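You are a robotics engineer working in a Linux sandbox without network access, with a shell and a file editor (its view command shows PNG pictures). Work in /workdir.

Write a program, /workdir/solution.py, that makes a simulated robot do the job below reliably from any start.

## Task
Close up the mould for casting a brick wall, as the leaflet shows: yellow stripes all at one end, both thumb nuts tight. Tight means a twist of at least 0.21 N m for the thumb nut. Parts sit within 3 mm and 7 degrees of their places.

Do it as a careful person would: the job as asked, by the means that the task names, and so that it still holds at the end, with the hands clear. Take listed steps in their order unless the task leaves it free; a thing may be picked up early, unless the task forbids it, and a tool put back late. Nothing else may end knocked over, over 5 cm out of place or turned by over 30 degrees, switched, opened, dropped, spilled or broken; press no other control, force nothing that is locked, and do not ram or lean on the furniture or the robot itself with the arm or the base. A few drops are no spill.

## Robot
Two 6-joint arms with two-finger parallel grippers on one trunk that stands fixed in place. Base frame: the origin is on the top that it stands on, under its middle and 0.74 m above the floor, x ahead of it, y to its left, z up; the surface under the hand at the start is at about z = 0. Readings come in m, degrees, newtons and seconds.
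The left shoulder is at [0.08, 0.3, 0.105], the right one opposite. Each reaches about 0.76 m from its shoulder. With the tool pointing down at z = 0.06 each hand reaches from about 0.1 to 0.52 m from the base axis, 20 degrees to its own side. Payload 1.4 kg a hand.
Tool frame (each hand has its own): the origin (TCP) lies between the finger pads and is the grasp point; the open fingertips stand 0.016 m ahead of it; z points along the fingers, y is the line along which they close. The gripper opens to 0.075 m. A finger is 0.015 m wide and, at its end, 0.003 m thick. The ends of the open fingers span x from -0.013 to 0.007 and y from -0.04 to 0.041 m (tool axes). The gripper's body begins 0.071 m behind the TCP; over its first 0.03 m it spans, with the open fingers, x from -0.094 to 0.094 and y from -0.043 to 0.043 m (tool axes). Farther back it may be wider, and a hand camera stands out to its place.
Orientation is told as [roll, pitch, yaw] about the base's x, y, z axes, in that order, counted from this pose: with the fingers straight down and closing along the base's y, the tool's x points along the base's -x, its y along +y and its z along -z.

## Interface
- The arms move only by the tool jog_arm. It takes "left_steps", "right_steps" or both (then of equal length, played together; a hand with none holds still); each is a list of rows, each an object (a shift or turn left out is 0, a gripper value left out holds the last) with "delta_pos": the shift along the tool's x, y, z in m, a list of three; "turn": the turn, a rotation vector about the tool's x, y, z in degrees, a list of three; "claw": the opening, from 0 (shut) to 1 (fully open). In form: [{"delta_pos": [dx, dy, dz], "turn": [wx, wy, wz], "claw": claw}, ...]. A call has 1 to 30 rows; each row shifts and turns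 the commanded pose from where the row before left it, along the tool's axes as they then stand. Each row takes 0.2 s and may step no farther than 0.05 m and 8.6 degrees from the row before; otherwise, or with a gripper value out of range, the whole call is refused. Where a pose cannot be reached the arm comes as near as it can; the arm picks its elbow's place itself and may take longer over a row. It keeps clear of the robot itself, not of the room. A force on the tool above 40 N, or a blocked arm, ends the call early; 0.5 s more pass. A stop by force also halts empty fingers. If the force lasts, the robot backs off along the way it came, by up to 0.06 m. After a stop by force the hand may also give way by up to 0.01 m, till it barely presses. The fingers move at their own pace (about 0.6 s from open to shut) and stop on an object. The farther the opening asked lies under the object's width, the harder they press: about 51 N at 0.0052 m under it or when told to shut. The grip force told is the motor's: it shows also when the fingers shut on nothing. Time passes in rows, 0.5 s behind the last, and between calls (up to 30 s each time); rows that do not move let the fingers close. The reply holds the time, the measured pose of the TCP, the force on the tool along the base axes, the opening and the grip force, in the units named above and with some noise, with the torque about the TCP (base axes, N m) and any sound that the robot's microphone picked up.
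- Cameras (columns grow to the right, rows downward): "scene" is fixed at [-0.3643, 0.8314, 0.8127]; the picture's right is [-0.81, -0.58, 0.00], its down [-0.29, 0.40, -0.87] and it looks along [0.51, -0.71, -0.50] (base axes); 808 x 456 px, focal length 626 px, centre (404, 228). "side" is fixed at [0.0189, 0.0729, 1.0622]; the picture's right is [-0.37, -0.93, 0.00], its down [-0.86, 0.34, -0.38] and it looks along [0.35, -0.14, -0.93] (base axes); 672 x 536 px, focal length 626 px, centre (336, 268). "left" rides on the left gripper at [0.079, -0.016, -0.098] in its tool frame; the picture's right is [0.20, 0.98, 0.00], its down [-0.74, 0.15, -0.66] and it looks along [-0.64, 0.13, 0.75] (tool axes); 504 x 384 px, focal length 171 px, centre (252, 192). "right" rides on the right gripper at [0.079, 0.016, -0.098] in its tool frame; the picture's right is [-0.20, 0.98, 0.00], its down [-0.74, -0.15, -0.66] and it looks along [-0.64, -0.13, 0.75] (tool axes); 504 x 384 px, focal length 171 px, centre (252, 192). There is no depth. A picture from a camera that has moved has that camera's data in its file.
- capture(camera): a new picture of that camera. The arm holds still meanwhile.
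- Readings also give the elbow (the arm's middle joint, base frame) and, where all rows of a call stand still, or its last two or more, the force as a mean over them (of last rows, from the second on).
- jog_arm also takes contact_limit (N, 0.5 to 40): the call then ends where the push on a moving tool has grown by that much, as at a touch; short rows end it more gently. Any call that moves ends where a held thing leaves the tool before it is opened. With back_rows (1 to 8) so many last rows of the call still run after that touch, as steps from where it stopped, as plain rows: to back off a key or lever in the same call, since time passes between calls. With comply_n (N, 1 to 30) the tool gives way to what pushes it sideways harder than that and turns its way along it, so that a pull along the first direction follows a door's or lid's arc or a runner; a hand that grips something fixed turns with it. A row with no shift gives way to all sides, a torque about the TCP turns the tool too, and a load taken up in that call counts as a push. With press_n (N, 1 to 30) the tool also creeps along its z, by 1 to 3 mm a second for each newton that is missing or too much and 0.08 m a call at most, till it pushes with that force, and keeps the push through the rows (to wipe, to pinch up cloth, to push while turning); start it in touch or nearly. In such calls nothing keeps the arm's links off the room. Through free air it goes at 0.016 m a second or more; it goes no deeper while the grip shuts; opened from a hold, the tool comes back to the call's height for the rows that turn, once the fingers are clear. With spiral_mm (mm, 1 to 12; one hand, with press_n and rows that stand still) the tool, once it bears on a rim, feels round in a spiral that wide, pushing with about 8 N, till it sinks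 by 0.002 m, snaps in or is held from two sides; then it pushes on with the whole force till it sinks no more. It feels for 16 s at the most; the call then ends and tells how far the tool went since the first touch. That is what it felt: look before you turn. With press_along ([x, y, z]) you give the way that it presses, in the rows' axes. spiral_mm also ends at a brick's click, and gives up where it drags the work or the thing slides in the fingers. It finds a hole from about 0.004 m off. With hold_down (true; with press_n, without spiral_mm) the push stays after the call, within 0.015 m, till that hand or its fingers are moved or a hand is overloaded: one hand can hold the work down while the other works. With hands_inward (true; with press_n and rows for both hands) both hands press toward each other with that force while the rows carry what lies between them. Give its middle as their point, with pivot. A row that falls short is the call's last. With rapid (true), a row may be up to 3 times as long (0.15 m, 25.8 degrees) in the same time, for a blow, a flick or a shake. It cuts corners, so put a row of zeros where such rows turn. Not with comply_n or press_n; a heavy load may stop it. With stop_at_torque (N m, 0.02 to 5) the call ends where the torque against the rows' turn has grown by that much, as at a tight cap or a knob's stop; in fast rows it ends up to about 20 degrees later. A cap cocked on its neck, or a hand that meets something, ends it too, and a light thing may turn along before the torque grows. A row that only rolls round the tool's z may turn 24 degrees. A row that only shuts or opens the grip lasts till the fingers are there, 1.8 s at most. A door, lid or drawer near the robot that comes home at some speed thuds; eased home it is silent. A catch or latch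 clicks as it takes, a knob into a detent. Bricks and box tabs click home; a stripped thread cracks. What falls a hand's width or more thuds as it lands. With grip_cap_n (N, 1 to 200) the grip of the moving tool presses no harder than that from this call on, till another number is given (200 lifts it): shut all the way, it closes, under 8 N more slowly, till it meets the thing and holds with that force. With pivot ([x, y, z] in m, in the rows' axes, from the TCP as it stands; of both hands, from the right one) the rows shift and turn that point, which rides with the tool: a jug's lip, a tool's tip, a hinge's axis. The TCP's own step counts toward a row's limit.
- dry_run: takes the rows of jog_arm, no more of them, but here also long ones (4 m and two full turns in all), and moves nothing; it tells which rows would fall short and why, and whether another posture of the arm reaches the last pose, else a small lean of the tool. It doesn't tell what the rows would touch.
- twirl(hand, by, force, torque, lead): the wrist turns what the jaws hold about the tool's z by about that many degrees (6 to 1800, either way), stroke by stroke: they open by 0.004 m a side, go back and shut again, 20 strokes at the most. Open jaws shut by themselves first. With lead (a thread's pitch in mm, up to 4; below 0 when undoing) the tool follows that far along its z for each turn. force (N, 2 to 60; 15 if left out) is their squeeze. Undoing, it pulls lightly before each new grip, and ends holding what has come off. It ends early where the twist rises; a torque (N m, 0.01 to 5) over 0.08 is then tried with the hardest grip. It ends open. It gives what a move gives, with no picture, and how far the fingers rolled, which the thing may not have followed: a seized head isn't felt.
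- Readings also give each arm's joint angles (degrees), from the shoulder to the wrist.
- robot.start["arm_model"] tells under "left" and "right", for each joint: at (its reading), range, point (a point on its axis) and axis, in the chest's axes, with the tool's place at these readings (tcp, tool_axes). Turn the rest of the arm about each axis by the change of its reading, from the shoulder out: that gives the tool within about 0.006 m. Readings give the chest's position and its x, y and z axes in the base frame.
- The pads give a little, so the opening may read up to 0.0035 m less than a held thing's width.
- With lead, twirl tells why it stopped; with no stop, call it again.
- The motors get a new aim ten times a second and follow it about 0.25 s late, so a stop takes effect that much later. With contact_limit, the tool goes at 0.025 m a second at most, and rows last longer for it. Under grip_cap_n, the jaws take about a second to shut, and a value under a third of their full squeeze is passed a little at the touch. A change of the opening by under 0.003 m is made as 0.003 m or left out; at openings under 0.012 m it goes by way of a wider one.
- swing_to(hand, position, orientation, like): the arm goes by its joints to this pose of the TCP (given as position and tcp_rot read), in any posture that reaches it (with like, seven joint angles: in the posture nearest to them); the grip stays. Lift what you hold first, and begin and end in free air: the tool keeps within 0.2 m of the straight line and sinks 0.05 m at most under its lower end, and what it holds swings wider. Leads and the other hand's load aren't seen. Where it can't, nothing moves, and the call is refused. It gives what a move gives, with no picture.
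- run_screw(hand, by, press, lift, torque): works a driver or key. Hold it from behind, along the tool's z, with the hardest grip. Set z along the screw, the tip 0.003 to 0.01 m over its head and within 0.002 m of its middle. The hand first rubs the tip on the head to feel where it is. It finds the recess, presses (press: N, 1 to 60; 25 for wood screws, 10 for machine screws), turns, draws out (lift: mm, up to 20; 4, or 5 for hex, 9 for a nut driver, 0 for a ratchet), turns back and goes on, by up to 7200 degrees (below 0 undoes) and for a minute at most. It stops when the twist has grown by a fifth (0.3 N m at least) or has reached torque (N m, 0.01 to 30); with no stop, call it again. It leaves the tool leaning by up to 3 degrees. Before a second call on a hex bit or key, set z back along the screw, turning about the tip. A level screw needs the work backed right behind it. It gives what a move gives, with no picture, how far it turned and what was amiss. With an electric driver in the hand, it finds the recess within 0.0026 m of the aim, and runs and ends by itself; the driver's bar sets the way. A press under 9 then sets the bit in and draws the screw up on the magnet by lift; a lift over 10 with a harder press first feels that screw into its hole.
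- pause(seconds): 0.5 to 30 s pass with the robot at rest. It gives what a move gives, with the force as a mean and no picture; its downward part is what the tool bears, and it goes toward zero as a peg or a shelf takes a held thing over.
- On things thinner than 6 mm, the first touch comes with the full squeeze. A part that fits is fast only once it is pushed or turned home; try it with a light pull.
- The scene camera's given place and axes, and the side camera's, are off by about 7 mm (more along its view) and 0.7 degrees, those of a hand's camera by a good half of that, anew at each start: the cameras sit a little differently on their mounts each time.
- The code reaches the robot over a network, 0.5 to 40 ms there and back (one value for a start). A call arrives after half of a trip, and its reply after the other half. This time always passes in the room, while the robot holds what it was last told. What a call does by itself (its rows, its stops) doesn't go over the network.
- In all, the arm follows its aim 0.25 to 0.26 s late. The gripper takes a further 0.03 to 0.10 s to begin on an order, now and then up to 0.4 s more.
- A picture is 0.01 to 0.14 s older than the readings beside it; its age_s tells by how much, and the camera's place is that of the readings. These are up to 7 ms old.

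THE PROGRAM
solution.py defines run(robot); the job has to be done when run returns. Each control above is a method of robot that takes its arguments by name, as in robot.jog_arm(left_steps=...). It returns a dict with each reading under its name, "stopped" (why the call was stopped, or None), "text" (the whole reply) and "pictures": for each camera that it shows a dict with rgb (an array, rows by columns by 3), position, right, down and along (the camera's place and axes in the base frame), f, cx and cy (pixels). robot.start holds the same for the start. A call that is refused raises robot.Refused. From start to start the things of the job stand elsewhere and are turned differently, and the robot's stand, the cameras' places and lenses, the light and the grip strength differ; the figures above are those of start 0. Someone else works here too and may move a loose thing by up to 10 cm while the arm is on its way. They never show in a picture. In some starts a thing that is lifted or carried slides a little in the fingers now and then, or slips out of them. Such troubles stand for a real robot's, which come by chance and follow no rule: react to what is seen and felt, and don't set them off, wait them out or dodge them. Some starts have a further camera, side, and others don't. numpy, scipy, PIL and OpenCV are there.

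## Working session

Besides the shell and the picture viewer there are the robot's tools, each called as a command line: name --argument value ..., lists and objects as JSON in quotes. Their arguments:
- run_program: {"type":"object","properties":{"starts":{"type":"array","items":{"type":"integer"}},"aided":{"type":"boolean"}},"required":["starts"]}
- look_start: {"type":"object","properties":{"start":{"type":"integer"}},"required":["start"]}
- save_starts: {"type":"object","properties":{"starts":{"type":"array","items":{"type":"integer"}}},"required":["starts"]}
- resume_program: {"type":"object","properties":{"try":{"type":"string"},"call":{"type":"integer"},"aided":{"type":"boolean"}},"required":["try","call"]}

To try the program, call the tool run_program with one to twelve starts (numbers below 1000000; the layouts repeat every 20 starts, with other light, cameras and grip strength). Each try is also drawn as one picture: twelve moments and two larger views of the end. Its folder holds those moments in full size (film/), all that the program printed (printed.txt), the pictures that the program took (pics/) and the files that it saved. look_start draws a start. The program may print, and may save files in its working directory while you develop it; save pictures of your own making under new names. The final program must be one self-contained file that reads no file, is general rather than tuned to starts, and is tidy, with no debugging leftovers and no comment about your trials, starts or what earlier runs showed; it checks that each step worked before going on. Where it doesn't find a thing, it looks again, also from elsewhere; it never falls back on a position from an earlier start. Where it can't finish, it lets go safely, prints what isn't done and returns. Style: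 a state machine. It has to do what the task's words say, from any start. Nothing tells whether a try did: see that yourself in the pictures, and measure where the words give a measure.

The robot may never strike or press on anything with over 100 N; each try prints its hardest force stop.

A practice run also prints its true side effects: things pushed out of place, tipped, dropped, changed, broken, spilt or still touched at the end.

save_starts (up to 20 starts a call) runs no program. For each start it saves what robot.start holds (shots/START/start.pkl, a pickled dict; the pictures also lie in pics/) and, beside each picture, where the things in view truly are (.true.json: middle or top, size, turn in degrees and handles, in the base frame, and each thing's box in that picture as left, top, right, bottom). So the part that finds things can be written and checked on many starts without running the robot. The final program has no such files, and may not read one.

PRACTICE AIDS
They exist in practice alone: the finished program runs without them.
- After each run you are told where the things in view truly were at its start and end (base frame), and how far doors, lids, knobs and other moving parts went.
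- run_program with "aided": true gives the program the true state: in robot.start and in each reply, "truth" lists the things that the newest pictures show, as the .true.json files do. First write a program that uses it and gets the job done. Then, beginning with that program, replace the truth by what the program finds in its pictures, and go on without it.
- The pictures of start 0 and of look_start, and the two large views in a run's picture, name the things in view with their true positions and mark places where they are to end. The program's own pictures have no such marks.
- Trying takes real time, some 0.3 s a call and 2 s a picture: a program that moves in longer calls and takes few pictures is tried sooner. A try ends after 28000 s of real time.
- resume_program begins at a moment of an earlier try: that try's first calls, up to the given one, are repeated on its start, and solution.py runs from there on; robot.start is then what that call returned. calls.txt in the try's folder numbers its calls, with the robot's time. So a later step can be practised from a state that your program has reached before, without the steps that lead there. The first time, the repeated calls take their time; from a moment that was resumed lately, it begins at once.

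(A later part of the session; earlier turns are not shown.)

```bash
cd /workdir && cat src/f_finding.py src/h_workplace.py
```

```text
from e_planning import *


# ---------------------------------------------------------------------------
# Finding the parts: colour says roughly where, edges say exactly.
# ---------------------------------------------------------------------------

# Ranges of redness, blueness, lightness and lightness over the surroundings.
ANY = (-9, 9)
COLOURS = {"steel": ((-0.25, -0.03), (0.09, 0.27), (-0.4, 9), ANY),
           "pink": ((0.17, 0.7), (0.02, 0.35), (-1.0, 9), ANY),
           "blue": ((-9, -0.15), (0.23, 9), ANY, ANY),
           "wood": ((-0.02, 0.3), (-0.6, -0.11), (-0.15, 9), ANY),
           "yellow": ((-0.1, 0.2), (-9, -0.45), (-0.25, 9), ANY),
           "white": ((-0.22, 0.0), (0.02, 0.22), (0.15, 9), (0.1, 9)),
           "green": ((-9, -0.25), (-9, -0.1), ANY, ANY),
           "orange": ((0.33, 1.0), (-9, -0.33), ANY, ANY),
           "black": ((-0.15, 0.35), (-0.14, 0.25), (-9, -0.35), (-9, -0.25)),
           "brass": ((0.0, 0.42), (-9, -0.6), (-9, 0.1), ANY),
           "mint": ((-0.45, -0.17), (-0.17, 0.2), ANY, ANY),
           "red": ((0.7, 9), (-0.4, 9), ANY, ANY),
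           "paper": ((-0.2, 0.05), (0.0, 0.25), (0.2, 9), ANY)}
ON_TABLE = np.array([0.01, 0.01, 1e-5, 1e-4, 1e-4, 0.3])
ANYHOW = np.array([0.005, 0.005, 0.005, 0.15, 0.15, 0.15])
FIT_SCALES = (2.5, 1.5, 1.0, 0.6, 0.5)


def coloured(view, colour, pixels):
    low, high = np.array(COLOURS[colour], np.float32).T
    tints = sample(view.tints, pixels) / np.float32(1000)
    return np.clip(np.minimum(tints - low, high - tints).min(-1) / 0.06 + 0.5, 0, 1)


def unhidden(view, points, things, margin=1.0 * MM):
    """Which points are in the picture, and behind neither the hand nor one of the things."""
    mask = sample(view.free, np.round(view.project(points)[0]))
    seen = mask > 0
    screens = [(thing.pose, thing.kind.screens, margin) for thing in things
               if (norm(thing.middle - points) < thing.kind.radius + 0.15).any()]
    if (mask == 2).any():
        screens.append((view.pose @ view.hand[0], view.hand[1], 1.2 * MM))
    for pose, solids, grown in screens:
        local = carry(inverse(pose), np.vstack([view.eye, points]))
        for solid in solids:
            seen &= ~solid.hides(local[0], local[1:], grown)
    return seen


def edges_facing(view, thing):
    """Points on the thing's edges that face the camera, and the edges' normals in the picture."""
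    edges, eye = thing.kind.edges, carry(inverse(thing.pose), [view.eye])[0]
    one, other = (((eye - edges[:, :3]) * edges[:, k:k + 3]).sum(1) > 0 for k in (6, 9))
    edges = edges[np.where(edges[:, 12] > 0, one != other, one | other)]
    for solid in thing.kind.screens:
        edges = edges[~solid.hides(eye, edges[:, :3], -0.3 * MM)]
    points = carry(thing.pose, edges[:, :3])
    along = view.project(points + edges[:, 3:6] @ thing.pose[:3, :3].T * MM)[0] - view.project(points)[0]
    return points, unit(along) @ [[0, 1], [-1, 0]], norm(along)


def seen_edges(view, thing, others):
    """The edge points that the picture shows, each with its normal and its worth for a fit."""
    points, normals, length = edges_facing(view, thing)
    seen = unhidden(view, points, [other for other in others if other is not thing])
    points, normals, length = points[seen], normals[seen], length[seen]
    pixels = view.project(points)[0]
    crowded = np.zeros(len(points), bool)
    a, b = cKDTree(pixels).query_pairs(3.0, output_type="ndarray").T
    side_by_side = (np.abs((normals[a] * normals[b]).sum(1)) > 0.9) & (norm(points[a] - points[b]) > 1.6 * MM)
    side_by_side &= np.abs(((pixels[a] - pixels[b]) * normals[a]).sum(1)) > 0.4 * norm(pixels[a] - pixels[b])
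    crowded[a[side_by_side]] = crowded[b[side_by_side]] = True
    return points, normals, np.minimum(length, 1) * np.where(crowded, 0.15, 1)


def steps_across(view, pixels, normals, reach):
    """Where the colour steps along each normal, and how surely each place is an edge of that direction."""
    offsets = np.arange(-reach, reach + 0.01, 0.5)
    gx, gy = (sample(part, pixels[:, None] + offsets[:, None] * normals[:, None]) for part in view.gradient)
    nx, ny = normals.T[..., None, None]
    across, along = norm(gx * nx + gy * ny), norm(gy * nx - gx * ny)[:, 1:-1]
    before, here, after = across[:, :-2], across[:, 1:-1], across[:, 2:]
    peak = (here >= before) & (here > after) & (here > 1.5 * along)
    places = offsets[1:-1] + 0.25 * (after - before) / np.maximum(2 * here - before - after, 1e-6)
    sure = peak * here ** 2 / (here ** 2 + 6.0 ** 2) * np.sqrt(here / (across.max(1, keepdims=True) + 1e-6))
    return np.where(peak, places, 99), sure


def fit(views, group, others, frame, doubt, scales=FIT_SCALES):
    """Move a rigid group of things onto their edges in the pictures.

    doubt says how far it may shift and turn, in the given frame.
    Returns the share of the edges that were found, and how much edge should have shown.
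    """
    total, found, expected = np.zeros(6), 0, 0
    for round_, scale in enumerate(scales):
        if round_ % 3 == 0:
            sights = [(view, thing, carry(inverse(thing.pose), points), normals, worth)
                      for view in views for thing in group
                      for points, normals, worth in [seen_edges(view, thing, [*others, *group])] if len(points)]
        knowledge, pull, found, expected = np.diag(doubt ** -2), -total / doubt ** 2, 0, 0
        for view, thing, points, normals, worth in sights:
            points = carry(thing.pose, points)
            places, sure = steps_across(view, view.project(points)[0], normals, 2 * scale + 1)
            weight = sure * soft_weight(places, scale)
            best = np.arange(len(points)), weight.argmax(1)
            slope = view.slopes(points, normals) @ frame[:3, :3]
            slope = np.c_[slope, np.cross(carry(inverse(frame), points), slope)]
            weighted = slope.T * weight[best] * worth / 0.5 ** 2
            knowledge, pull = knowledge + weighted @ slope, pull + weighted @ places[best]
            found += (np.minimum(2 * sure * soft_weight(places, 1.5), 1).max(1) * worth).sum()
            expected += worth.sum()
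        step = np.linalg.solve(knowledge, pull) * (1.4 if round_ < len(scales) - 1 else 1)
        total += step
        for thing in group:
            thing.pose = frame @ motion(step) @ inverse(frame) @ thing.pose
    return found / (expected + 3), expected


def upper_points(kind):
    """Points well inside the thing's outline."""
    points = part_beads(kind)[:, :3]
    if kind.large:
        points = points[np.abs(points[:, 0]) < kind.size[0] / 2 - 0.018]
        return points[::len(points) // 40 + 1] * [1, 1, 0] + UP * kind.solids[0].high[0, 2]
    solid = kind.solids[0]
    return solid.middle + 0.65 * (solid.corners[::len(solid.low) // 4] - solid.middle)


def evidence(views, thing, others, shifts=np.zeros((1, 3))):
    """How well edges, colour and stripe agree with the thing at its pose and at shifted ones; each from 0 to 1."""
    kind = thing.kind
    patches = [(kind.colour, upper_points(kind))]
    if kind.stripe:
        patches.append(("yellow", spaced([kind.stripe, -0.02, 0], [kind.stripe, 0.02, 0], 0.005) + patches[0][1][0] * UP))
    sums, counts = np.zeros((3, len(shifts))), np.full((3, 1), 1e-6)
    for view in views:
        points, normals, length = edges_facing(view, thing)
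        seen = np.flatnonzero(unhidden(view, points, others))
        seen = seen[::len(seen) // 120 + 1]
        doubled = np.c_[normals[:, 0] ** 2 - normals[:, 1] ** 2, 2 * normals.prod(1)] * np.minimum(length, 1)[:, None]
        sums[0] += (sample(view.grain, view.project(points[seen] + shifts[:, None])[0]) * doubled[seen]).sum((1, 2))
        counts[0] += norm(doubled[seen]).sum() + 1
        for row, (colour, points) in enumerate(patches, 1):
            points = carry(thing.pose, points)
            points = points[unhidden(view, points, others)]
            sums[row] += coloured(view, colour, view.project(points + shifts[:, None])[0]).sum(1)
            counts[row] += len(points)
    return sums / counts


def merit(agreement):
    return agreement[0] + 0.3 * agreement[1] + 0.3 * agreement[2]


def nearest_views(views, spot, others, count):
    seeing = [view for view in views if unhidden(view, spot[None], others)[0]]
    return sorted(seeing, key=lambda view: norm(view.eye - spot) ** 1.5 / np.sqrt(view.eye[2]))[:count]


def search(views, kind, poses, others, reach):
    """The thing that best explains the pictures near one of the poses, and its merit."""
    shifts, trials = square_of_shifts(reach, max(reach / 5, 1.5 * MM)), []
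    for pose in poses:
        merits = merit(evidence(views[:4], Thing(kind, pose), others, shifts))
        trials.append((merits.max(), shift(*shifts[merits.argmax()]) @ pose))
    results = []
    for _, pose in sorted(trials, key=lambda trial: -trial[0])[:3]:
        thing = Thing(kind, pose)
        slide_to_edges(views, thing, others)
        results.append((merit(evidence(views, thing, others))[0] - 0.06 * (tilt_of(pose) > 0.1), thing))
    return max(results, key=lambda result: result[0])[::-1]


def slide_to_edges(views, thing, others):
    """Fit a thing that lies on the table, where it can only slide and spin."""
    return fit(views, [thing], others, shift(*thing.middle), ON_TABLE)


def tumble(views, thing, others, random):
    """The thing in the nearby pose, however tilted or raised, that best explains the pictures; and the share found."""
    kind = thing.kind
    rounds = (((20, 7, 100, 12), (9, 7, 120, 5), (4, 5, 100, 2)) if kind.large
              else ((18, 13, 10, 0), (5, 5, 600 if kind.period else 250, 120), (2.5, 5, 100, 12)))
    seeds = [shift(z=0.012) @ thing.pose]
    for reach, steps, count, spread in rounds:
        shifts, trials = cube_of_shifts(reach * MM, steps), []
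        spins = random.normal(0, spread * DEG, (count, 3)) * ([1.3, 1, 0.4] if kind.large else 1)
        for seed, spin in zip(itertools.cycle(seeds), spins):
            trial = Thing(kind, seed @ about(kind.middle, motion(np.r_[0, 0, 0, spin])))
            agreement = evidence(views, trial, others, shifts)
            merits = merit(agreement) + (reach > 10) * agreement[1] - (trial.foot[2] + shifts[:, 2] < -2.5 * MM)
            trials.append((merits.max(), shift(*shifts[merits.argmax()]) @ trial.pose))
        seeds = [pose for _, pose in sorted(trials, key=lambda trial: -trial[0])[:8]]
    results = []
    for pose in seeds:
        trial = Thing(kind, pose, askew=True)
        found, _ = fit(views, [trial], others, shift(*trial.middle), ANYHOW, (4, 3, 2.5, 1.5, 1.0, 0.7, 0.6, 0.5))
        results.append((found + merit(evidence(views, trial, others))[0], trial, found))
    return max(results, key=lambda result: result[0])[1:]


def ways_to_lie(kind):
    """The poses that a thing can come to rest in with its middle over the origin; upright first."""
    turns = [np.eye(4)]
    if kind.topples:
        slope = 0.0
        if kind.period == 0:
            rims = norm(kind.corners[:, :2]), kind.corners[:, 2]
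            angles = np.arange(0, 40) * DEG
            heights = [np.max(rims[0] * np.cos(a) - (rims[1] - 0.6 * kind.size[2]) * np.sin(a)) for a in angles]
            slope = angles[np.argmax(np.diff(heights) > 0)]
        turns += [turn(1, np.pi / 2 - slope)] + [turn(0, np.pi / 2)] * (kind.period == np.pi)
    if kind in (NUT, CUP, RISER):
        turns.append(turn(1, np.pi))
    return [shift(*-Thing(kind, way).foot) @ way for way in turns]


def poses_near(kind, spot, yaw):
    """Poses in which a thing may rest with its foot at the spot."""
    if kind.large:
        return flat(*spot[:2], yaw + np.array([-3, -1.5, 0, 1.5, 3]) * DEG, spot[2])
    poses = []
    for way in ways_to_lie(kind):
        span = (np.pi if kind.two_ended else 2 * np.pi) if 0.1 < tilt_of(way) < 3 else kind.period
        poses += list(flat(*spot[:2], np.arange(0, span + 1e-3 * (span == 0), 15 * DEG), spot[2]) @ way)
    return poses


def floor_under(things, spots):
    """The height of the uppermost flat top at each spot."""
    floor = np.zeros(spots.shape[:-1])
    for thing in (thing for thing in things if thing.kind.large and thing.kind is not LEAFLET):
        local = carry(inverse(thing.pose), spots)[..., :2]
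        for solid in (solid for solid in thing.kind.screens if not solid.round):
            over = (np.abs(local - solid.middle[:2]) < solid.half[:2]).all(-1)
            floor = np.maximum(floor, over * (thing.pose[2, 3] + solid.high[0, 2]))
    return floor


def colour_map(views, colour, spots, raised, others):
    """How much of the pictures' weight says that each spot has this colour; raised spots lie on top of the others."""
    votes, weights = np.zeros(spots.shape[:2]), np.zeros(spots.shape[:2])
    for view in views:
        on_top, beside = (view.free * (1 - view.robot) for _ in range(2))
        for thing in others:
            for free in (beside,) if thing.kind.large else (beside, on_top):
                view.paint(free, carry(thing.pose, thing.kind.solids[0].corners), 0, 1)
        pixels, distance = view.project(spots)[0], norm(spots - view.eye)
        weight = (np.where(raised, sample(on_top, pixels), sample(beside, pixels)) == 1) * view.eye[2] * 0.2 ** 2 / distance ** 3
        votes += weight * coloured(view, colour, pixels)
        weights += weight
    return np.float32(votes / (weights + 0.03))


def footprint_filter(length, width, x, yaw, gap, radius):
    """Weights that favour a colour on an oblong and not round it."""
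    steps = np.arange(-round(radius / gap), round(radius / gap) + 1) * gap
    along = steps[:, None] * np.cos(yaw) + steps * np.sin(yaw) - x
    across = steps * np.cos(yaw) - steps[:, None] * np.sin(yaw)
    outside = np.maximum(np.abs(along) - length / 2, np.abs(across) - width / 2)
    inside, ring = outside < 0, (outside > 0.002) & (outside < 0.012)
    return np.float32(inside / inside.sum() - 0.8 * ring / ring.sum())


def likely_places(views, kind, others, span, floor):
    """Places for the foot and yaws where the colour suggests a thing of this kind, the likeliest first."""
    gap = 3 * MM if kind.large else 2 * MM
    x, y = (np.arange(low, high, gap) for low, high in span.T)
    feet = np.stack(np.broadcast_arrays(x[:, None], y, floor or 0.0), -1)
    raised = False
    if floor is None:
        feet[..., 2] = floor_under(others, feet)
        raised = feet[..., 2] > 0
    spots = feet + UP * (kind.solids[0].high[0, 2] if kind.large or kind is WINDOW else 0.6 * kind.size[2])
    body = colour_map(views, kind.colour, spots, raised, others)
    stripe = colour_map(views, "yellow", spots, raised, others) if kind.stripe else None
    yaws = np.arange(0, kind.period, 4 * DEG) if kind.large else [0]
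    length, width = kind.size[:2] if kind.large else [0.85 * kind.size[0]] * 2
    scores = []
    for yaw in yaws:
        shape = yaw, gap, kind.radius + 0.014
        scores.append(cv2.filter2D(body, -1, footprint_filter(length, width, 0, *shape), borderType=0))
        if kind.stripe:
            scores[-1] += 0.7 * cv2.filter2D(stripe, -1, footprint_filter(0.008, width, kind.stripe, *shape), borderType=0)
    best, which = np.max(scores, 0), np.argmax(scores, 0)
    while best.max() > 0.06:
        at = np.unravel_index(best.argmax(), best.shape)
        foot, yaw, score = feet[at].copy(), yaws[which[at]], best[at]
        if floor is None and kind.large:
            foot[2] = floor_under(others, carry(flat(*foot[:2], yaw), upper_points(kind))).max()
        best[norm((feet - foot)[..., :2]) < 0.018] = 0
        yield foot, yaw, score


def find(views, kind, others, count, span, floor=None):
    """The likeliest things of a kind besides the others, each with its merit.

    They rest on a floor of the given height or, if none is given, on whatever lies there.
    """
    results = []
    for foot, yaw, score in itertools.islice(likely_places(views, kind, others, span, floor), count):
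        close = nearest_views(views, foot + UP * kind.solids[0].high[0, 2], others, 7)
        if close:
            thing, worth = search(close, kind, poses_near(kind, foot, yaw), others, 0.0075)
            results.append((thing, worth + 0.3 * min(score, 0.5)))
    chosen = []
    for thing, worth in sorted(results, key=lambda result: -result[1]):
        if all(norm(thing.middle - other.middle) > 0.012 for other in [*others, *(other for other, _ in chosen)]):
            chosen.append((thing, worth))
    return chosen


def find_leaflet(views):
    """The leaflet, which stands along the far edge of the mat, in a list that is empty if it is not made out."""
    views = sorted(views, key=lambda view: -unhidden(view, carry(LEAFLET_PLACE, LEAFLET.edges[::10, :3]), []).sum())[:12]
    shifts, trials = square_of_shifts(0.03, 0.002) * [1, 1.6, 0], []
    for pose in LEAFLET_PLACE @ turn(2, np.arange(-5, 6) * DEG):
        edges = evidence(views, Thing(LEAFLET, pose), [], shifts)[0]
        trials.append((edges.max(), Thing(LEAFLET, shift(*shifts[edges.argmax()]) @ pose)))
    worth, leaflet = max(trials, key=lambda trial: trial[0])
    slide_to_edges(views, leaflet, [])
    return [leaflet] if worth > 0.3 else []
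from g_grasps import *


# ---------------------------------------------------------------------------
# The workplace: both arms, what is known to lie where, and looking round.
# ---------------------------------------------------------------------------

# Close to the shoulder, where nothing stands in the way: heading, lean, roll and side lean in degrees.
FIRST_LOOKS = ((0, 25, 0, 0), (-8, 30, 35, 0), (10, 15, -25, 10), (25, 30, -45, 0), (35, 20, 10, -10), (15, 38, 0, 0))
SEARCH_ORDER = (LOWER, UPPER, PLATE, RACK, BASE, CUP, DOOR, VENT, NUT, RISER, COLLAR, WINDOW)


def table_spots(span, gap):
    x, y = (spaced(low, high, gap) for low, high in span.T)
    return np.stack(np.broadcast_arrays(x[:, None], y, 0), -1).reshape(-1, 3)


def span_round(spot, reach):
    return np.clip(spot[:2] + np.array([[-reach], [reach]]), *WORK_SPAN)


def sure_merit(kind):
    return 1.05 if kind.large and kind is not RACK else 0.8


class Workplace:
    def __init__(self, robot):
        self.left, self.right = self.arms = Arm(robot, "left"), Arm(robot, "right")
        self.home = self.right.reading
        self.random = np.random.default_rng(0)
        self.things = []
        self.views = []
        self.mould_lost = False

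    @property
    def stand(self):
        """The place of the robot's base, from where the right hand truly was at the start."""
        arm = self.right
        hand = arm.frames(arm.true_joints(joints_for(arm.side, self.home), arm.errors))[-1]
        return shift(*(hand - self.home)[:2, 3])

    def other(self, arm):
        return self.left if arm is self.right else self.right

    def of_kind(self, kind):
        return [thing for thing in self.things if thing.kind is kind]

    def missing(self):
        return [kind for kind in SEARCH_ORDER if kind in KINDS and len(self.of_kind(kind)) < kind.count]

    def besides(self, *things):
        return [thing for thing in self.things if thing not in things]

    def obstacles(self, arm, ignore=(), other_joints=None):
        other = self.other(arm)
        joints = other.joints if other_joints is None else other_joints
        doubt = 0.005 if other.calibrated else 0.03
        balls = other.beads(joints, other.width)[2 * len(FINGER_BEADS):]
        tip = other.frames(joints)[-1][:3, 3]
        found = [column(x, y, z - r - doubt, z + r + doubt, r + doubt) for x, y, z, r in [*balls[::2], [*tip, 0.05]]]
        found += [obstacle for thing in self.besides(*ignore) for obstacle in obstacles_of(thing)]
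        if not self.of_kind(LEAFLET):
            found.append(ANY_LEAFLET)
        if self.mould_lost or not self.of_kind(BASE):
            found.append(ANY_PART)
        return ROOM + robot_stand(self.stand, 0.012) + found

    def travel(self, arm, goal):
        """Move the arm to these joint angles by a free way; False if there is none."""
        way = free_way(arm, goal, self.obstacles(arm), self.random)
        if way is not None:
            arm.follow(way)
        return way is not None

    def look(self, arm):
        view, other = arm.look(), self.other(arm)
        view.add_robot(np.vstack([arm.beads(arm.joints, arm.width)[-LINK_COUNT:], moved_beads(self.stand, STAND_BEADS),
                                  other.beads(other.joints, other.width)[2 * len(FINGER_BEADS):]]))
        if not arm.calibrated:
            self.views.append(view)
        return view

    def near_shoulder(self, arm, heading, out, height, *angles):
        spot = arm.shoulder * [1, 1, 0] + [out * np.cos(heading), out * np.sin(heading), height]
        return arm.joints_at(hand_poses(arm, spot, *angles))

    def rest_joints(self, arm):
        return self.near_shoulder(arm, (15 if arm is self.left else 0) * DEG, 0.18, 0.165, 10 * DEG)

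    def rest(self, arm):
        goal = self.rest_joints(arm)
        if norm(arm.joints - goal) > 6 * DEG and not any(self.travel(arm, goal) for _ in range(3)):
            raise Trouble(f"the {arm.side} arm found no free way back")

    def find_mat(self):
        """Draw both hands in, then find where the robot stands by the mat."""
        arm = self.right
        for each in self.arms:
            each.follow([each.joints, self.rest_joints(each)])
            each.set_fingers(0.015)
        for out in (0.26, 0.29, 0.23):
            for heading, *angles in np.array(FIRST_LOOKS) * DEG:
                arm.follow([arm.joints, self.near_shoulder(arm, heading, out, 0.17, *angles)])
                self.look(arm)
                if arm.sightings:
                    arm.calibrate()
            if len(arm.sightings) >= 4:
                return self.settle(arm)
        raise Trouble("the work mat was not found")

    def settle(self, arm):
        """Calibrate the arm and bring its pictures into line with the grid and the border of the mat."""
        arm.calibrate()
        views = [view for view in self.views if view.arm is arm]
        for view in views:
            view.pose = arm.camera_at(view.told, arm.errors)
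        arm.stand = shift(*arm.errors[:2]) @ shift(*mat_offset(views)) @ arm.stand
        arm.errors[:2] = 0
        arm.sightings = []
        for view in views:
            arm.place(view)
        arm.calibrate()
        arm.mat_colour = np.median([view.mat_colour for view in views if view.mat_colour is not None], 0)
        for view in views:
            view.mat_colour = arm.mat_colour if view.mat_colour is None else view.mat_colour
        if not self.left.sightings:
            self.left.stand = self.stand

    def lookouts(self, arm, spots, keep_out):
        """Free postures, how much room each leaves, and how well each shows each spot."""
        postures, obstacles = high_poses(arm, 5000, self.random), self.obstacles(arm) + keep_out
        room = in_batches(lambda some: arm_clearance(arm, some, arm.beads(some, arm.width, arm.held), obstacles), postures)
        postures, room = postures[room > 0.018], room[room > 0.018]
        return postures, room, np.minimum(in_batches(lambda some: sharpness(arm, some, spots), postures), 1.0) ** 2

    def survey(self, arm, count, span=WORK_SPAN, height=0.0, keep_out=ANY_PART, earlier=()):
        """Look over a part of the table from the postures that show most of what has been seen least."""
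        self.rest(self.other(arm))
        spots, views = table_spots(span, np.ptp(span, axis=0).max() / 28) + UP * height, []
        seen = np.zeros(len(spots))
        for view in earlier:
            seen += view.shows(view.project(spots)[0]) * (view.focal * MM / norm(spots - view.eye)) ** 2 / 2
        postures, room, shown = self.lookouts(arm, spots, [keep_out, ANY_LOOSE_PART])
        bearings = unit((arm.frames(postures)[-1] @ arm.mount)[:, :3, 3] - spots.mean(0))
        novelty = np.ones(len(postures))
        on_mat = ((spots[:, :2] > MAT_SPAN[0]) & (spots[:, :2] < MAT_SPAN[1])).all(1) * (not arm.calibrated)
        for number in range(count):
            gain = (1 - np.exp(-2 * shown)) @ (np.exp(-2 * seen) + on_mat * (0.03 if number > 4 else 0.3))
            gain = gain * novelty / (1 + 0.25 * norm((postures - arm.joints) * JOINT_COST))
            gain *= room > (0.018 if len(arm.sightings) > 3 else 0.035)
            for best in np.argsort(-gain)[:8]:
                if gain[best] > 0 and self.travel(arm, postures[best]):
                    views.append(self.look(arm))
                    if arm.held:
                        views[-1].paint(views[-1].free, arm.load.corners, margin=6)
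                    seen += shown[best]
                    novelty[norm(postures - postures[best]) < 30 * DEG] = 0
                    novelty *= np.minimum(0.1 + norm(bearings - bearings[best]) / (0.8 if count < 5 else 0.2), 1)
                    break
            if arm.sightings and not arm.calibrated:
                arm.calibrate()
        return views

    def close_views(self, thing, count, reach=0.012):
        """Pictures of a thing from several sides."""
        room = column(*thing.middle[:2], 0, thing.middle[2] + 0.025, thing.kind.radius + 0.01)
        for arm in self.arms_for(thing.middle):
            views = self.survey(arm, count, span_round(thing.middle, reach), thing.middle[2], room)
            if len(views) > 1:
                return views
        raise Trouble(f"no camera can get a look at the {thing.kind.name}")

    def calibrate(self, arm, count):
        for more in (count, 4, 4, 4, 4):
            self.survey(arm, more, earlier=self.views)
            if len(arm.sightings) >= 7:
                break
        if len(arm.sightings) >= 4:
            arm.calibrated = True
            self.settle(arm)

    def arms_for(self, spot):
        """The arms that can be trusted, the handier for the spot first."""
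        return sorted((arm for arm in self.arms if arm.calibrated),
                      key=lambda arm: norm(arm.shoulder - spot) + 0.1 * (arm is self.left))

    def identify(self, kind, views):
        """Add the things of this kind, as they were laid out; doubtful ones get a closer look first."""
        for thing, worth in find(views, kind, self.things, 2 + 2 * kind.count, WORK_SPAN, kind.rest)[:3]:
            if len(self.of_kind(kind)) < kind.count and worth > 0.45:
                if worth > sure_merit(kind) or self.confirm(thing, False):
                    self.things.append(thing)

    def recover(self, kind, views, span, ruled_out):
        """Add missing things of this kind, however they have come to lie; ruled_out collects false leads."""
        leads = [thing for thing, worth in find(views, kind, self.things, 7, span)
                 if worth > 0.3 and all(norm(thing.middle - lead.middle) > 0.015 for lead in ruled_out if lead.kind is kind)]
        for thing in leads[:3]:
            if kind in self.missing():
                ruled_out.append(Thing(kind, thing.pose))
                if self.confirm(thing):
                    self.things.append(thing)

    def confirm(self, thing, may_be_askew=True):
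        """Look at a thing closely and correct its pose; true if it is there."""
        kind, others = thing.kind, self.things
        views = self.close_views(thing, 3 + may_be_askew, 0.05 if kind.large else 0.012)
        before = Thing(kind, thing.pose)  # dbg
        best, _ = search(views, kind, [thing.pose, *poses_near(kind, thing.foot, yaw_of(thing.pose))], others, 0.006)
        found, _ = slide_to_edges(views, best, others)
        level = found, merit(evidence(views, best, others))[0]  # dbg
        if may_be_askew and found < 0.85:
            tumbled, share = tumble(views, best, others, self.random)
            if share > found + 0.08:
                best, found = tumbled, share
        thing.pose, thing.askew, worth = best.pose, best.askew, merit(evidence(views, best, others))[0]
        keep(views, "confirm", before, others, thing)  # dbg
        print("  confirm", views[0].path[-7:-4], kind.name, thing.middle * 1000, "%.2f %.2f -> %.2f %.2f" % (*level, found, worth), thing.askew, round(tilt_of(thing.pose) / DEG), truth(self, thing))  # dbg
        return found > 0.45 + 0.1 * thing.askew and worth > (0.35 if kind is WINDOW else 0.75 * sure_merit(kind))

    def review(self, views, things):
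        """Follow small shifts of the things, and return those that are plainly not where they were."""
        gone = []
        for thing in things:
            others, trial = self.besides(thing), Thing(thing.kind, thing.pose)
            close = [view for view in nearest_views(views, thing.middle, others, 3) if norm(view.eye - thing.middle) < 0.3]
            found, expected = slide_to_edges(close, trial, others)
            if found > 0.75 and len(close) > 1:
                thing.pose = trial.pose
            elif expected > 25 and found < (0.6 if thing.kind.large else 0.3):
                print("  gone", thing.kind.name, round(found, 2), round(expected), truth(self, thing))  # dbg
                gone.append(thing)
        return gone
```

```bash
cd /workdir && cat src/c_views.py; cat dev/wrap.py; cat dev/ck.py; cat dev/t2.py; cat build.py
```

```text
from b_shapes import *


# ---------------------------------------------------------------------------
# Pictures, and where they were taken from, as told by the grid on the mat.
# ---------------------------------------------------------------------------

def camera_pose(picture):
    left, _, right = np.linalg.svd(np.array([picture["right"], picture["down"], picture["along"]]).T)
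    pose = shift(*picture["position"])
    pose[:3, :3] = left @ right
    return pose


def sample(image, pixels):
    """The image's values at the given pixels, interpolated."""
    places = np.asarray(pixels, np.float32).reshape(-1, 2)
    padded = np.resize(places, (len(places) // 1024 + 1, 1024, 2))
    values = cv2.remap(image, padded, None, cv2.INTER_LINEAR, borderMode=cv2.BORDER_CONSTANT)
    return values.reshape(-1, *image.shape[2:])[:len(places)].reshape(pixels.shape[:-1] + image.shape[2:])


def soft_weight(error, scale):
    return 1 / (1 + (error / scale) ** 2) ** 2


class View:
    """A picture with its camera's pose in the world."""

    def __init__(self, picture, pose):
        self.rgb = np.uint8(np.round(picture["rgb"]))
        self.focal = picture["f"]
        self.centre = np.array([picture["cx"], picture["cy"]]) - 0.5
        self.pose = pose
        self.free = np.zeros(self.rgb.shape[:2], np.uint8)
        self.free[3:-3, 3:-3] = 1
        self.robot = np.zeros_like(self.free)
        self.hand = None
        self.mat_colour = None

    @property
    @lru_cache(2)
    def logs(self):
        return np.log(cv2.GaussianBlur(self.rgb.astype(np.float32), (0, 0), 0.8) + 10)

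    @cached_property
    def lines(self):
        return thin_lines(self)

    @property
    @lru_cache(7)
    def gradient(self):
        """The change of each colour along the picture's two axes."""
        smooth = cv2.GaussianBlur(self.rgb.astype(np.float32), (0, 0), 0.6)
        return [cv2.Scharr(smooth, -1, dx, 1 - dx, scale=1 / 32) for dx in (1, 0)]

    @property
    @lru_cache(7)
    def grain(self):
        """Edge directions as doubled angles, of a length that tells how clear the edge is."""
        gx, gy = self.gradient
        doubled = np.dstack([(gx * gx - gy * gy).sum(-1), 2 * (gx * gy).sum(-1)])
        return cv2.GaussianBlur(doubled / (norm(doubled)[..., None] + 20), (0, 0), 0.7)

    @cached_property
    def tints(self):
        """Redness, blueness, lightness and lightness over the surroundings, in thousandths and against the mat's."""
        red, green, blue = np.moveaxis(self.logs - self.mat_colour, -1, 0)
        light = (red + green + blue) / 3
        around = cv2.medianBlur(np.uint8(np.clip(light * 80 + 160, 0, 255)), 51) / 80 - 2
        return np.int16(np.dstack([red - green, blue - green, light, light - around]) * 1000)

    @property
    def eye(self):
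        return self.pose[:3, 3]

    def project(self, points):
        """The pixels of world points; those behind the camera fall far outside the picture."""
        local = (points - self.eye) @ self.pose[:3, :3]
        pixels = self.centre + self.focal * local[..., :2] / np.maximum(local[..., 2:], 0.005)
        return np.where(local[..., 2:] > 0.005, pixels, -1e4), local[..., 2]

    def rays(self, pixels):
        """The directions of pixels in the camera's frame."""
        return np.c_[(pixels - self.centre) / self.focal, np.ones(len(pixels))]

    def shows(self, pixels):
        return sample(self.free, pixels) == 1

    def outline(self, points):
        """The convex outline of points in the picture, in sixteenths of a pixel."""
        pixels, depth = self.project(points)
        return cv2.convexHull(np.int32(pixels[depth > 0.005] * 16)) if (depth > 0.005).sum() > 2 else None

    def paint(self, mask, points, value=0, margin=2):
        outline = self.outline(points)
        if outline is not None:
            cv2.fillConvexPoly(mask, outline, value, shift=4)
            cv2.polylines(mask, [outline], True, value, 2 * margin, shift=4)

    def add_hand(self, mount, opening, margin):
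        """Mark the pixels that the camera's own hand covers with a 2."""
        self.hand = inverse(mount), hand_screens(opening)
        mask = np.ones_like(self.free)
        for screen in self.hand[1]:
            self.paint(mask, carry(self.pose @ self.hand[0], screen.corners), 2, margin)
        self.free *= mask

    def add_robot(self, balls):
        """Mark the pixels that balls on the robot's body cover."""
        directions = unit(cube_of_shifts(1, 3))
        for ball in balls[self.project(balls[:, :3])[1] > balls[:, 3] + 0.01]:
            self.paint(self.robot, ball[:3] + directions * ball[3], 1)

    def slopes(self, points, normals):
        """How far each point's pixel moves along its normal as the point moves in the world."""
        local = (points - self.eye) @ self.pose[:3, :3]
        slope = np.c_[normals, -(normals * local[:, :2]).sum(1) / local[:, 2]] * (self.focal / local[:, 2:])
        return slope @ self.pose[:3, :3].T


def thin_lines(view):
    """Points on thin light lines over a plain brownish ground, with the lines' directions."""
    grey = np.log(cv2.GaussianBlur(view.rgb.astype(np.float32) @ np.float32([0.35, 0.45, 0.2]) + 8, (0, 0), 0.9))
    same, first, second = np.float32([[0, 1, 0], [-0.5, 0, 0.5], [1, -2, 1]])
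    xx, yy, xy = (cv2.sepFilter2D(grey, -1, *kernels) for kernels in ((second, same), (same, second), (first, first)))
    bend = np.hypot((xx - yy) / 2, xy) - (xx + yy) / 2
    doubled = cv2.GaussianBlur(np.dstack([yy - xx, -2 * xy]) * np.clip(bend, 0, 0.03)[..., None], (0, 0), 2.5)
    crest = (bend > 0.005) & (bend < 0.12) & (view.free == 1)
    angle = np.arctan2(doubled[crest][:, 1], doubled[crest][:, 0]) / 2
    points, normals = np.argwhere(crest)[:, ::-1], np.c_[np.cos(angle), np.sin(angle)]
    tangents = normals @ [[0, 1], [-1, 0]]

    strip = np.arange(-3, 4)[:, None, None] * normals + np.arange(-4.5, 5, 1.5)[:, None, None, None] * tangents
    profiles = sample(grey, points + strip)
    before, here, after = profiles.mean(0)[2:5]
    bend = 2 * here - before - after
    to_crest = (after - before) / 2 / np.maximum(bend, 1e-6)
    rise = profiles[:, 3] - np.maximum(profiles[:, 0], profiles[:, 6])
    keep = (bend > 0.006) & (np.abs(to_crest[:, None] * normals).max(1) < 0.55)
    keep &= np.minimum(rise[:3].mean(0), rise[4:].mean(0)) > np.maximum(0.01, 0.5 * rise.mean(0))
    points, normals = (points + to_crest[:, None] * normals)[keep], normals[keep]

    one, other = (sample(cv2.blur(view.logs, (3, 3)), points + side * normals) for side in (-3.5, 3.5))
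    tint = (one + other)[:, ::2] / 2 - (one + other)[:, 1:2] / 2
    plain = (np.abs(one - other).max(1) < 0.13) & (one.mean(1) > 3.9) & (tint[:, 0] > 0) & (tint @ [1, -1] < 0.85)
    plain &= cKDTree(points).query_ball_point(points, 6, return_length=True) >= 6
    if plain.any():
        commonest = cKDTree(tint[plain]).query_ball_point(tint, 0.03, return_length=True).argmax()
        ground = one[commonest] if view.mat_colour is None else view.mat_colour
        shade = np.clip(ground[1] - one[:, 1], 0, 0.4)
        plain &= norm(tint - ground[::2] + ground[1]) < 0.09 + 0.35 * shade
    return points[plain], tangents[keep][plain]


def square_up(view):
    """Correct a rough camera pose to the one from which the lines look most like an even, square grid."""
    points, tangents = view.lines
    downward = np.flatnonzero(unit(view.rays(points)) @ view.pose[2, :3] < -0.4)
    downward = downward[::len(downward) // 400 + 1]
    rays, tangents = view.rays(points[downward]), tangents[downward]
    heights, trials = view.eye[2] + np.arange(-0.03, 0.03, 0.002), []
    for tilt in square_of_shifts(8 * DEG, DEG):
        pose = motion(np.r_[0, 0, 0, tilt]) @ view.pose
        down, along = rays @ pose[:3, :3].T, tangents @ pose[:3, :2].T
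        spots = down[:, :2] @ [1, 1j] / -down[:, 2]
        headings = np.exp(1j * np.angle(along[:, :2] @ [1, 1j] + spots * along[:, 2]))
        yaw = np.angle(np.sum(headings ** 4)) / 4
        spots, doubled = spots * np.exp(-1j * yaw), np.real((headings * np.exp(-1j * yaw)) ** 2)
        waves = np.array([np.exp(2j * np.pi * np.outer(heights, places) / GRID).sum(1)
                          for places in (spots.real[doubled < -0.9], spots.imag[doubled > 0.9])])
        evenness = np.abs(waves).sum(0) * soft_weight(heights - view.eye[2], 0.12) * soft_weight(norm(tilt), 40 * DEG)
        best = evenness.argmax()
        pose = turn(2, -yaw) @ pose
        pose[:3, 3] = *view.eye[:2] + wrap(-np.angle(waves[:, best]) * GRID / (2 * np.pi) - view.eye[:2], GRID), heights[best]
        trials.append((evenness[best], pose))
    view.pose = max(trials, key=lambda trial: trial[0])[1]


def fit_to_grid(view, doubt, span, scales):
    """Refine the camera's pose, which is known to within doubt. True if the grid alone fixes it."""
    points, tangents = view.lines
    rays, index = view.rays(points), np.arange(len(points))
    normals = np.c_[-tangents[:, 1], tangents[:, 0]]
    total = np.zeros(6)
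    for scale in scales:
        down = rays @ view.pose[:3, :3].T
        down[:, 2] = np.minimum(down[:, 2], -1e-3)
        spots = view.eye - down * (view.eye[2] / down[:, 2:])
        heading = tangents @ view.pose[:3, :2].T
        heading = np.abs(unit(heading - down * (heading[:, 2:] / down[:, 2:])))
        across = heading[:, :2].argmin(1)
        usable = (down[:, 2] < -0.1) & (heading[index, across] < 0.25)
        usable &= ((spots[:, :2] > span[0] - 0.01) & (spots[:, :2] < span[1] + 0.01)).all(1)
        spots[index, across] = np.round(spots[index, across] / GRID) * GRID
        error = ((view.project(spots)[0] - points) * normals).sum(1)
        slope = view.slopes(spots, normals)
        slope = -np.c_[slope, np.cross(spots - view.eye, slope)]
        weighted = slope.T * usable * soft_weight(error, scale) / 0.6 ** 2
        knowledge = weighted @ slope
        step = np.linalg.solve(knowledge + np.diag(doubt ** -2), -weighted @ error - total / doubt ** 2)
        total += step
        view.pose = about(view.eye, motion(step)) @ view.pose
    close = usable & (np.abs(error) < 0.6)
    if close.sum() > 100:
        view.mat_colour = np.median(sample(view.logs, (points + 3 * normals)[close]), 0)
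    spread = np.sqrt(np.diag(np.linalg.inv(knowledge + np.eye(6))))
    return close.sum() > max(250, 0.8 * usable.sum()) and spread[:3].max() < 1.3 * MM


def mat_offset(views):
    """By how many whole squares the views must move for the mat's border to be where it belongs."""
    (x0, y0), (x1, y1) = MAT_SPAN
    corners = np.array([[x0, y0, 0], [x1, y0, 0], [x1, y1, 0], [x0, y1, 0]])
    border, outward = [], []
    for a, b in zip(corners, np.roll(corners, -1, 0)):
        border.append(spaced(a, b, 0.005))
        outward.append(np.tile(np.cross(unit(b - a), UP) * 0.008, (len(border[-1]), 1)))
    offsets = np.array(list(itertools.product(range(-5, 6), range(-10, 11), [0]))) * GRID
    border, outward = np.vstack(border) - offsets[:, None], np.vstack(outward)
    steps = []
    for view in views:
        inner, outer = view.project(border - outward)[0], view.project(border + outward)[0]
        step = sample(view.logs, outer) - sample(view.logs, inner)
        step = np.clip(step.mean(-1), -0.2, 0.3) * (np.ptp(step, axis=-1) < 0.25)
        steps.append(step * (view.shows(inner) & view.shows(outer) & (norm(outer - inner) > 3)))
    return offsets[np.sum(steps, (0, 2)).argmax()]
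import re, pickle, time, traceback, os, sys, io, glob, builtins
np.set_printoptions(suppress=True,linewidth=200,precision=1,floatmode='fixed',sign='-')
MD=np.array([1000]*3+[1/DEG]*3)
RESUME=None; STOP=None; START=None; SHOW=0
LOG=open('log.txt','w',buffering=1) if os.path.basename(os.getcwd())!='dev' else sys.stdout
def print(*a,**k): builtins.print(*a,file=LOG,**k)
class Spy:
    def __init__(s, robot):
        s.robot=robot; s.start=robot.start; s.Refused=robot.Refused; s.n=0; s.t=0; s.truths=[]
    def __getattr__(s,name):
        f=getattr(s.robot,name)
        def call(**k):
            prev=s.__dict__.get('last'); r=f(**k); s.n+=1
            if name!='capture': s.last=r
            if 'out of reach' in r['text'] and prev:
                sd='left' if 'left_steps' in k else 'right'; P=read_pose(prev,sd); J=[]
                for row in k[sd+'_steps']: P=P@motion(np.r_[row['delta_pos'],np.array(row['turn'])*DEG]); J.append(joints_for(sd,P)/DEG)
                print('   [reach]',s.n,[l for l in r['text'].split('\n') if 'out of reach' in l][0][50:400],np.round(J)[:,3].astype(int),np.round(J)[:,4].astype(int))
            0; s.t=r.get('time_s',s.t)
            if name=='capture':
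                p=r['pictures'][k['camera']]; os.makedirs('im',exist_ok=True); p['path']=os.path.abspath(f'im/{s.n}.png')
                if r.get('truth'): s.truths.append((s.n,[{k:t.get(k) for k in('name','centre','yaw','tilt','foot_top_z')} for t in r['truth'] if t['name'] in NAMES]))
            if r.get('stopped'): print('   [stop]',s.n,name,r['stopped'])
            for l in r['text'].split('\n'):
                if l and not l.startswith(('left_','right_','chest','time_s','stopped','left joints','right joints','the right tool went','the left tool went')) and name!='capture' and l[:12] not in s.__dict__.setdefault('odd',[]):
                    print('   [text]',s.n,l[:150])
                    if not any(w in l.lower() for w in('sound','heard','thud','click','crack')): s.odd.append(l[:12])
            return r
        return call
_vi=View.__init__
def _init(s,p,pose):
    _vi(s,p,pose); s.path=p.get('path')
    if s.path: cv2.imwrite(s.path,np.uint8(np.round(s.rgb)))
View.__init__=_init
def _get(s):
    d={k:v for k,v in s.__dict__.items() if k not in('rgb','logs','lines','gradient','grain','tints')}
    for k in('free','robot'): d[k]=cv2.imencode('.png',d[k])[1]
    return d
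def _set(s,d):
    s.__dict__.update(d); s.rgb=cv2.imread(s.path)
    for k in('free','robot'): s.__dict__[k]=cv2.imdecode(d[k],0)
View.__getstate__=_get; View.__setstate__=_set
ALLK={k.name:k for k in globals().values() if isinstance(k,Kind)}
class Pk(pickle.Pickler):
    def persistent_id(s,o):
        if isinstance(o,Spy): return 'robot'
        if isinstance(o,Kind): return o.name
        if isinstance(o,type) and globals().get(o.__name__) is o and o.__name__[0].isupper() and o is not Rotation: return 'c:'+o.__name__
        if isinstance(o,dict) and 'pictures' in o: return pickle.dumps({k:v for k,v in o.items() if k not in('pictures','truth','text')})
        if isinstance(o,dict) and 'rgb' in o and 'cx' in o: return pickle.dumps(dict(o,rgb=None))
class Up(pickle.Unpickler):
    robot=None
    def persistent_load(s,i):
        if isinstance(i,bytes): i=pickle.loads(i); return dict(i,rgb=np.zeros((384,504,3),np.uint8)) if 'rgb' in i else i
        return s.robot if i=='robot' else globals()[i[2:]] if i[:2]=='c:' else ALLK[i]
def save(o,name):
    with open(name,'wb') as f: Pk(f).dump(o)
def restore(name,robot=None):
    u=Up(open(name,'rb')); u.robot=robot; return u.load()
class Done(BaseException): pass
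def checkpoint(job,state):
    os.makedirs('ck',exist_ok=True); n=job.robot.n
    save((job,state.__name__),f'ck/{n}.pkl'); print(f'[{n} {job.robot.t:.0f}s] {state.__name__}')
    if STOP and STOP(job,state.__name__): raise Done
def note(view,tag,things,*a):
    os.makedirs('nt',exist_ok=True); n=os.path.basename(view.path)[:-4]
    save((view,tag,things),f'nt/{n}.pkl'); print(' ',n,tag,*a)
def keep(views,tag,before,others,thing):
    os.makedirs('kp',exist_ok=True); save((views,tag,before,others,thing),f'kp/{os.path.basename(views[0].path)[:-4]}.pkl')
DROP=None; NUM=int(re.search(r'start(\d+)',os.getcwd())[1]) if re.search(r'start(\d+)',os.getcwd()) else 0; RNG=np.random.default_rng(NUM)
_carry=Job.carry
def carry_(self):
    if DROP and self.seat.tries<2 and DROP(self):
        arm=self.arm; way=free_way(arm,arm.joints_at(self.aim_for(hover_height(self.seat,self.seat_pose(self.seat)))),self.place.obstacles(arm),self.place.random)
        if way is not None:
            u=RNG.random()**2*(len(way)-1); i=int(u); arm.follow([*way[:i+1],way[i]+(u-i)*(way[i+1]-way[i])])
            held,arm.held=arm.held,None; print('INJECT',held.kind.name,round(u/(len(way)-1),2),arm.pose[:3,3]*1000)
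            arm.play([arm.aim]*3,arm.width+.012); arm.set_fingers(0); arm.held=held; raise Dropped('injected')
    return _carry(self)
carry_.__name__='carry'; Job.carry=carry_
NAMES={'mould clamp base':BASE,'lower mould half':LOWER,'upper mould half':UPPER,'plywood clamp plate':PLATE,'window core':WINDOW,'door core':DOOR,'round vent core':VENT,'pressure collar':COLLAR,'thumb nut':NUT,'air riser':RISER,'pouring cup':CUP}
def truth(job,thing):
    place=getattr(job,'place',job); robot=place.right.robot
    if not robot or not robot.truths: return ''
    o=np.round((-place.stand[:3,3]-[.235,.185,0])/.05)*.05*[1,1,0]+[.235,.185,0]
    L=[t for n,T in robot.truths[-1:] for t in T if NAMES.get(t['name']) is thing.kind]
    if not L: return '-'
    t=min(L,key=lambda t:norm(t['centre']-o-thing.middle))
    return f"T{(t['centre']-o-thing.middle)*1000} {t['tilt']}"
def run(robot):
    import warnings; warnings.simplefilter("ignore"); robot=Spy(robot); t0=time.time()
    try:
        if RESUME:
            robot.n=RESUME[1]; job,name=restore(glob.glob(f'/workdir/runs/{RESUME[0]}*/ck/{RESUME[1]}.pkl')[0],robot)
        else: job,name=Job(robot),'calibrate'
        if START: START(job)
        else:
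            for _ in range(3):
                try: job.work(getattr(job,name)); break
                except Exception: print(traceback.format_exc()); builtins.print('EXC',traceback.format_exc()[-80:]); name='recover'
    except Done: pass
    except Exception: print(traceback.format_exc()); builtins.print(traceback.format_exc()[-200:])
    pickle.dump(robot.truths,open('truths.pkl','wb'))
    print('END',robot.n,'calls',robot.t,'s; real',round(time.time()-t0),'MB',__import__('resource').getrusage(0).ru_maxrss//1024,'cpu',round(time.process_time()))
import sys,glob,re,os,subprocess
_s=''
for f in sorted(glob.glob('/workdir/src/[a-z]_*.py')): _s+=re.sub(r'^from [a-z]_\w+ import \*\n','',open(f).read(),flags=re.M)+'\n'
open('/tmp/all.py','w').write(_s+open('/workdir/dev/wrap.py').read()); os.chdir('/workdir/dev')
exec(compile(open('/tmp/all.py').read(),'/tmp/all.py','exec'))
np.set_printoptions(precision=2)
def R(run): return sorted(glob.glob(f'/workdir/runs/{run}*'))[0]
def job_at(run,n): return restore(f'{R(run)}/ck/{n}.pkl')[0]
def nt(run,n): return restore(f'{R(run)}/nt/{n}.pkl')
def show(name,im): cv2.imwrite(f'/workdir/v/{name}.png',np.ascontiguousarray(im[...,::-1]))
def grid(ims,cols):
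    h=max(i.shape[0] for i in ims); w=max(i.shape[1] for i in ims)
    ims=[np.pad(i,((0,h-i.shape[0]),(0,w-i.shape[1]),(0,0))) for i in ims]; ims+=[ims[0]*0]*(-len(ims)%cols)
    return np.vstack([np.hstack(ims[i:i+cols]) for i in range(0,len(ims),cols)])
def overlay(v,things,size=400,pad=12,others=(),dots=True,label='',box=None):
    if box is None:
        c=v.project(carry(things[0].pose,things[0].kind.corners))[0]; box=np.r_[c.min(0)-pad,c.max(0)+pad]
    x0,y0,x1,y1=np.clip(box,[0,0,4,4],[500,380,504,384]).astype(int); k=size/max(x1-x0,y1-y0,1)
    im=cv2.resize(np.uint8(v.rgb[y0:y1,x0:x1]),None,fx=k,fy=k,interpolation=cv2.INTER_CUBIC)
    for i,t in enumerate(things if dots else []):
        for q in (v.project(seen_edges(v,t,[*things,*others])[0])[0]-[x0,y0]+.5)*k-.5:
            if 0<=q[0]<im.shape[1]-1 and 0<=q[1]<im.shape[0]-1: cv2.circle(im,(int(round(q[0])),int(round(q[1]))),int(k>5),(0,255,255) if i==0 else (255,0,255),-1)
    cv2.putText(im,label,(2,12),0,.45,(255,255,0),1); return im
def notes(run,ns,cols=4,**k): show('a',grid([overlay(v,T,label=f'{n} {tag}',**k) for n in ns for v,tag,T in [nt(run,n)]],cols))
def org(s): return np.r_[np.array({2:(0,-.3),3:(-.05,-.25),5:(0,-.2),6:(0,-.1),7:(-.05,0),9:(0,-.05),13:(-.1,-.1),15:(-.05,-.1),16:(-.1,0),19:(0,-.2)}.get(s%20,(0,0)))+[.235,.185],0]
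def scatter(x,y,c,lab='',S=420):
    im=np.full((S,S,3),255,np.uint8); x0,x1,y0,y1=x.min(),x.max(),y.min(),y.max()
    for a,b,k in zip(x,y,c): cv2.circle(im,(int(15+(a-x0)/(x1-x0)*(S-30)),int(S-15-(b-y0)/(y1-y0)*(S-45))),2,(220,0,0) if k else (0,160,0),-1)
    cv2.putText(im,f'{lab} x {x0:.0f}..{x1:.0f} y {y0:.0f}..{y1:.0f}',(3,14),0,.45,(0,0,0),1); im[-1]=im[:,-1]=0; return im
exec(open('/workdir/dev/ck.py').read())
job=job_at('029_start133',sys.argv[1]); pl=job.place; arm=job.arm
def parts(arm,j,balls,obs):
    true, told = arm.frames(j), link_frames(arm.side, arm.told_joints(j))
    hand = moved_beads(inverse(true[-1]), balls[..., :-LINK_COUNT, :])
    return np.array([clearance(moved_beads(inverse(f[1]) @ f[-1], hand), UPPER_ARM_SHAPE, .1, -1) for f in (true, told)]+[clearance(moved_beads(told[-1], hand), GUARDED_STAND, .1, -1),clearance(balls,obs,.1)]).T*1000
goal=arm.joints_at(job.aim_for(hover_height(job.seat,job.seat_pose(job.seat))))
ends=np.array([arm.joints,goal]); print(ends/DEG, arm.room(ends)/DEG, arm.pose[:3,3]*1000,(arm.pose[:3,3]-arm.shoulder)*1000)
obs=pl.obstacles(arm); print(parts(arm,ends,arm.beads(ends,arm.width,arm.held),obs))
W=spaced(ends[0],ends[1],6*DEG); print(np.c_[parts(arm,W,arm.beads(W,arm.width,arm.held),obs),arm.frames(W)[-1][:,:3,3]*1000].round())
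for i in range(3): print(free_way(arm,goal,obs,pl.random) is None)
import sys,glob,re
parts=[]
for f in sorted(glob.glob('/workdir/src/[a-z]_*.py')):
    s=re.sub(r'^from [a-z]_\w+ import \*\n','',open(f).read(),flags=re.M)
    if len(sys.argv)==1: s=re.sub(r'^.*# dbg\n','',s,flags=re.M)
    parts.append(s.strip('\n'))
for f in sys.argv[1:]:
    parts.append(f if '=' in f else open(f'/workdir/dev/{f}.py').read())
open('/workdir/solution.py','w').write('\n\n\n'.join(parts)+'\n')
```

```bash
cd /workdir && grep -n -B28 -A12 'lost' runs/029_start132/log.txt | cut -c1-170 | tail -60
```

```text
398-  765 nut 0.87 0.95 [-0.2 -0.7 -0.0] T[ 0.1 -1.1  0.6] 0
399-[765 1016s] leave_nut
400-[766 1018s] choose
401-[766 1018s] reach_nut
402-== snug right 230 lean 0
403-  771 nut 0.86 0.95 [-0.0 -0.7  0.6] T[ 0.4 -0.8  0.0] 0
404-[772 1023s] snug
405-  775 nut 0.86 0.95 [-0.2 -0.6  0.1] T[-0.0 -1.2  0.5] 0
406-  turn 230 229 [ 0.1 -0.7 -0.9] [1.2 0.0 4.5]
407-  785 nut 0.84 0.92 [ 0.1 -0.8 -0.4] T[ 0.2 -0.8  0.0] 0
408-   [stop] 788 jog_arm stopped in row 4 (right hand): the torque grew by the amount asked; the commanded pose is now the measured one
409-  turn 230 5 [-0.1 -0.7 -0.4] [0.6 1.5 0.5]
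410-[791 1050s] tighten
411-  794 nut 0.86 0.93 [ 0.1 -0.6 -0.5] T[ 0.3 -0.8  0.1] 0
412-  prove -0.04 0.11 0.17 0.15 0.20 0.22 0.20 0.32 0.37 0.28 0.36 0.43 0.50
413-  turn 32 29 [ 0.0 -0.0 -0.3] [-0.1 -0.9 -4.3]
414-[811 1067s] leave_nut
415-[812 1069s] choose
416-[812 1069s] reach_nut
417-== snug left 230 lean 0
418-  816 nut 0.91 0.88 [-0.2 -0.1 -0.5] T[ 0.2 -1.4  2.0] 0
419-[817 1081s] snug
420-  818 nut 0.84 0.92 [-0.4 -0.0 -0.5] T[ 0.1 -1.6  2.0] 0
421-  turn 230 230 [ 1.3  0.5 -0.8] [ 0.3 -0.7  0.3]
422-  826 nut 0.89 0.90 [-0.4 -0.1 -1.0] T[-0.1 -1.5  1.6] 0
423-   [stop] 829 jog_arm stopped in row 22 (left hand): the torque grew by the amount asked; the commanded pose is now the measured one
424-  turn 230 101 [ 2.8  2.1 -0.7] [ 1.8 -1.0  1.0]
425-[832 1118s] tighten
426:  833 lost 0.43 161.472918214387 T[ 3.2 -0.9  0.1] 0
427-Trouble: the mould is not where it was.
428-[833 1118s] recover
429-[834 1120s] find_mould
430-  mould [np.float64(0.6), np.float64(0.87), np.float64(0.46)] T[-0.1  0.1  0.1] 0
431-[850 1145s] choose
432-[850 1145s] reach_nut
433-== snug right 230 lean 0
434-  856 nut 0.82 0.89 [ 0.1 -0.7 -0.2] T[ 0.1 -0.3  0.8] 0
435-[857 1162s] snug
436-  860 nut 0.85 0.89 [ 0.4 -0.5  0.2] T[-0.1  0.1  0.3] 0
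437-   [stop] 863 jog_arm stopped in row 12 (right hand): the torque grew by the amount asked; the commanded pose is now the measured one
438-  turn 230 45 [ 0.5 -1.3 -0.1] [0.5 1.7 2.3]
```

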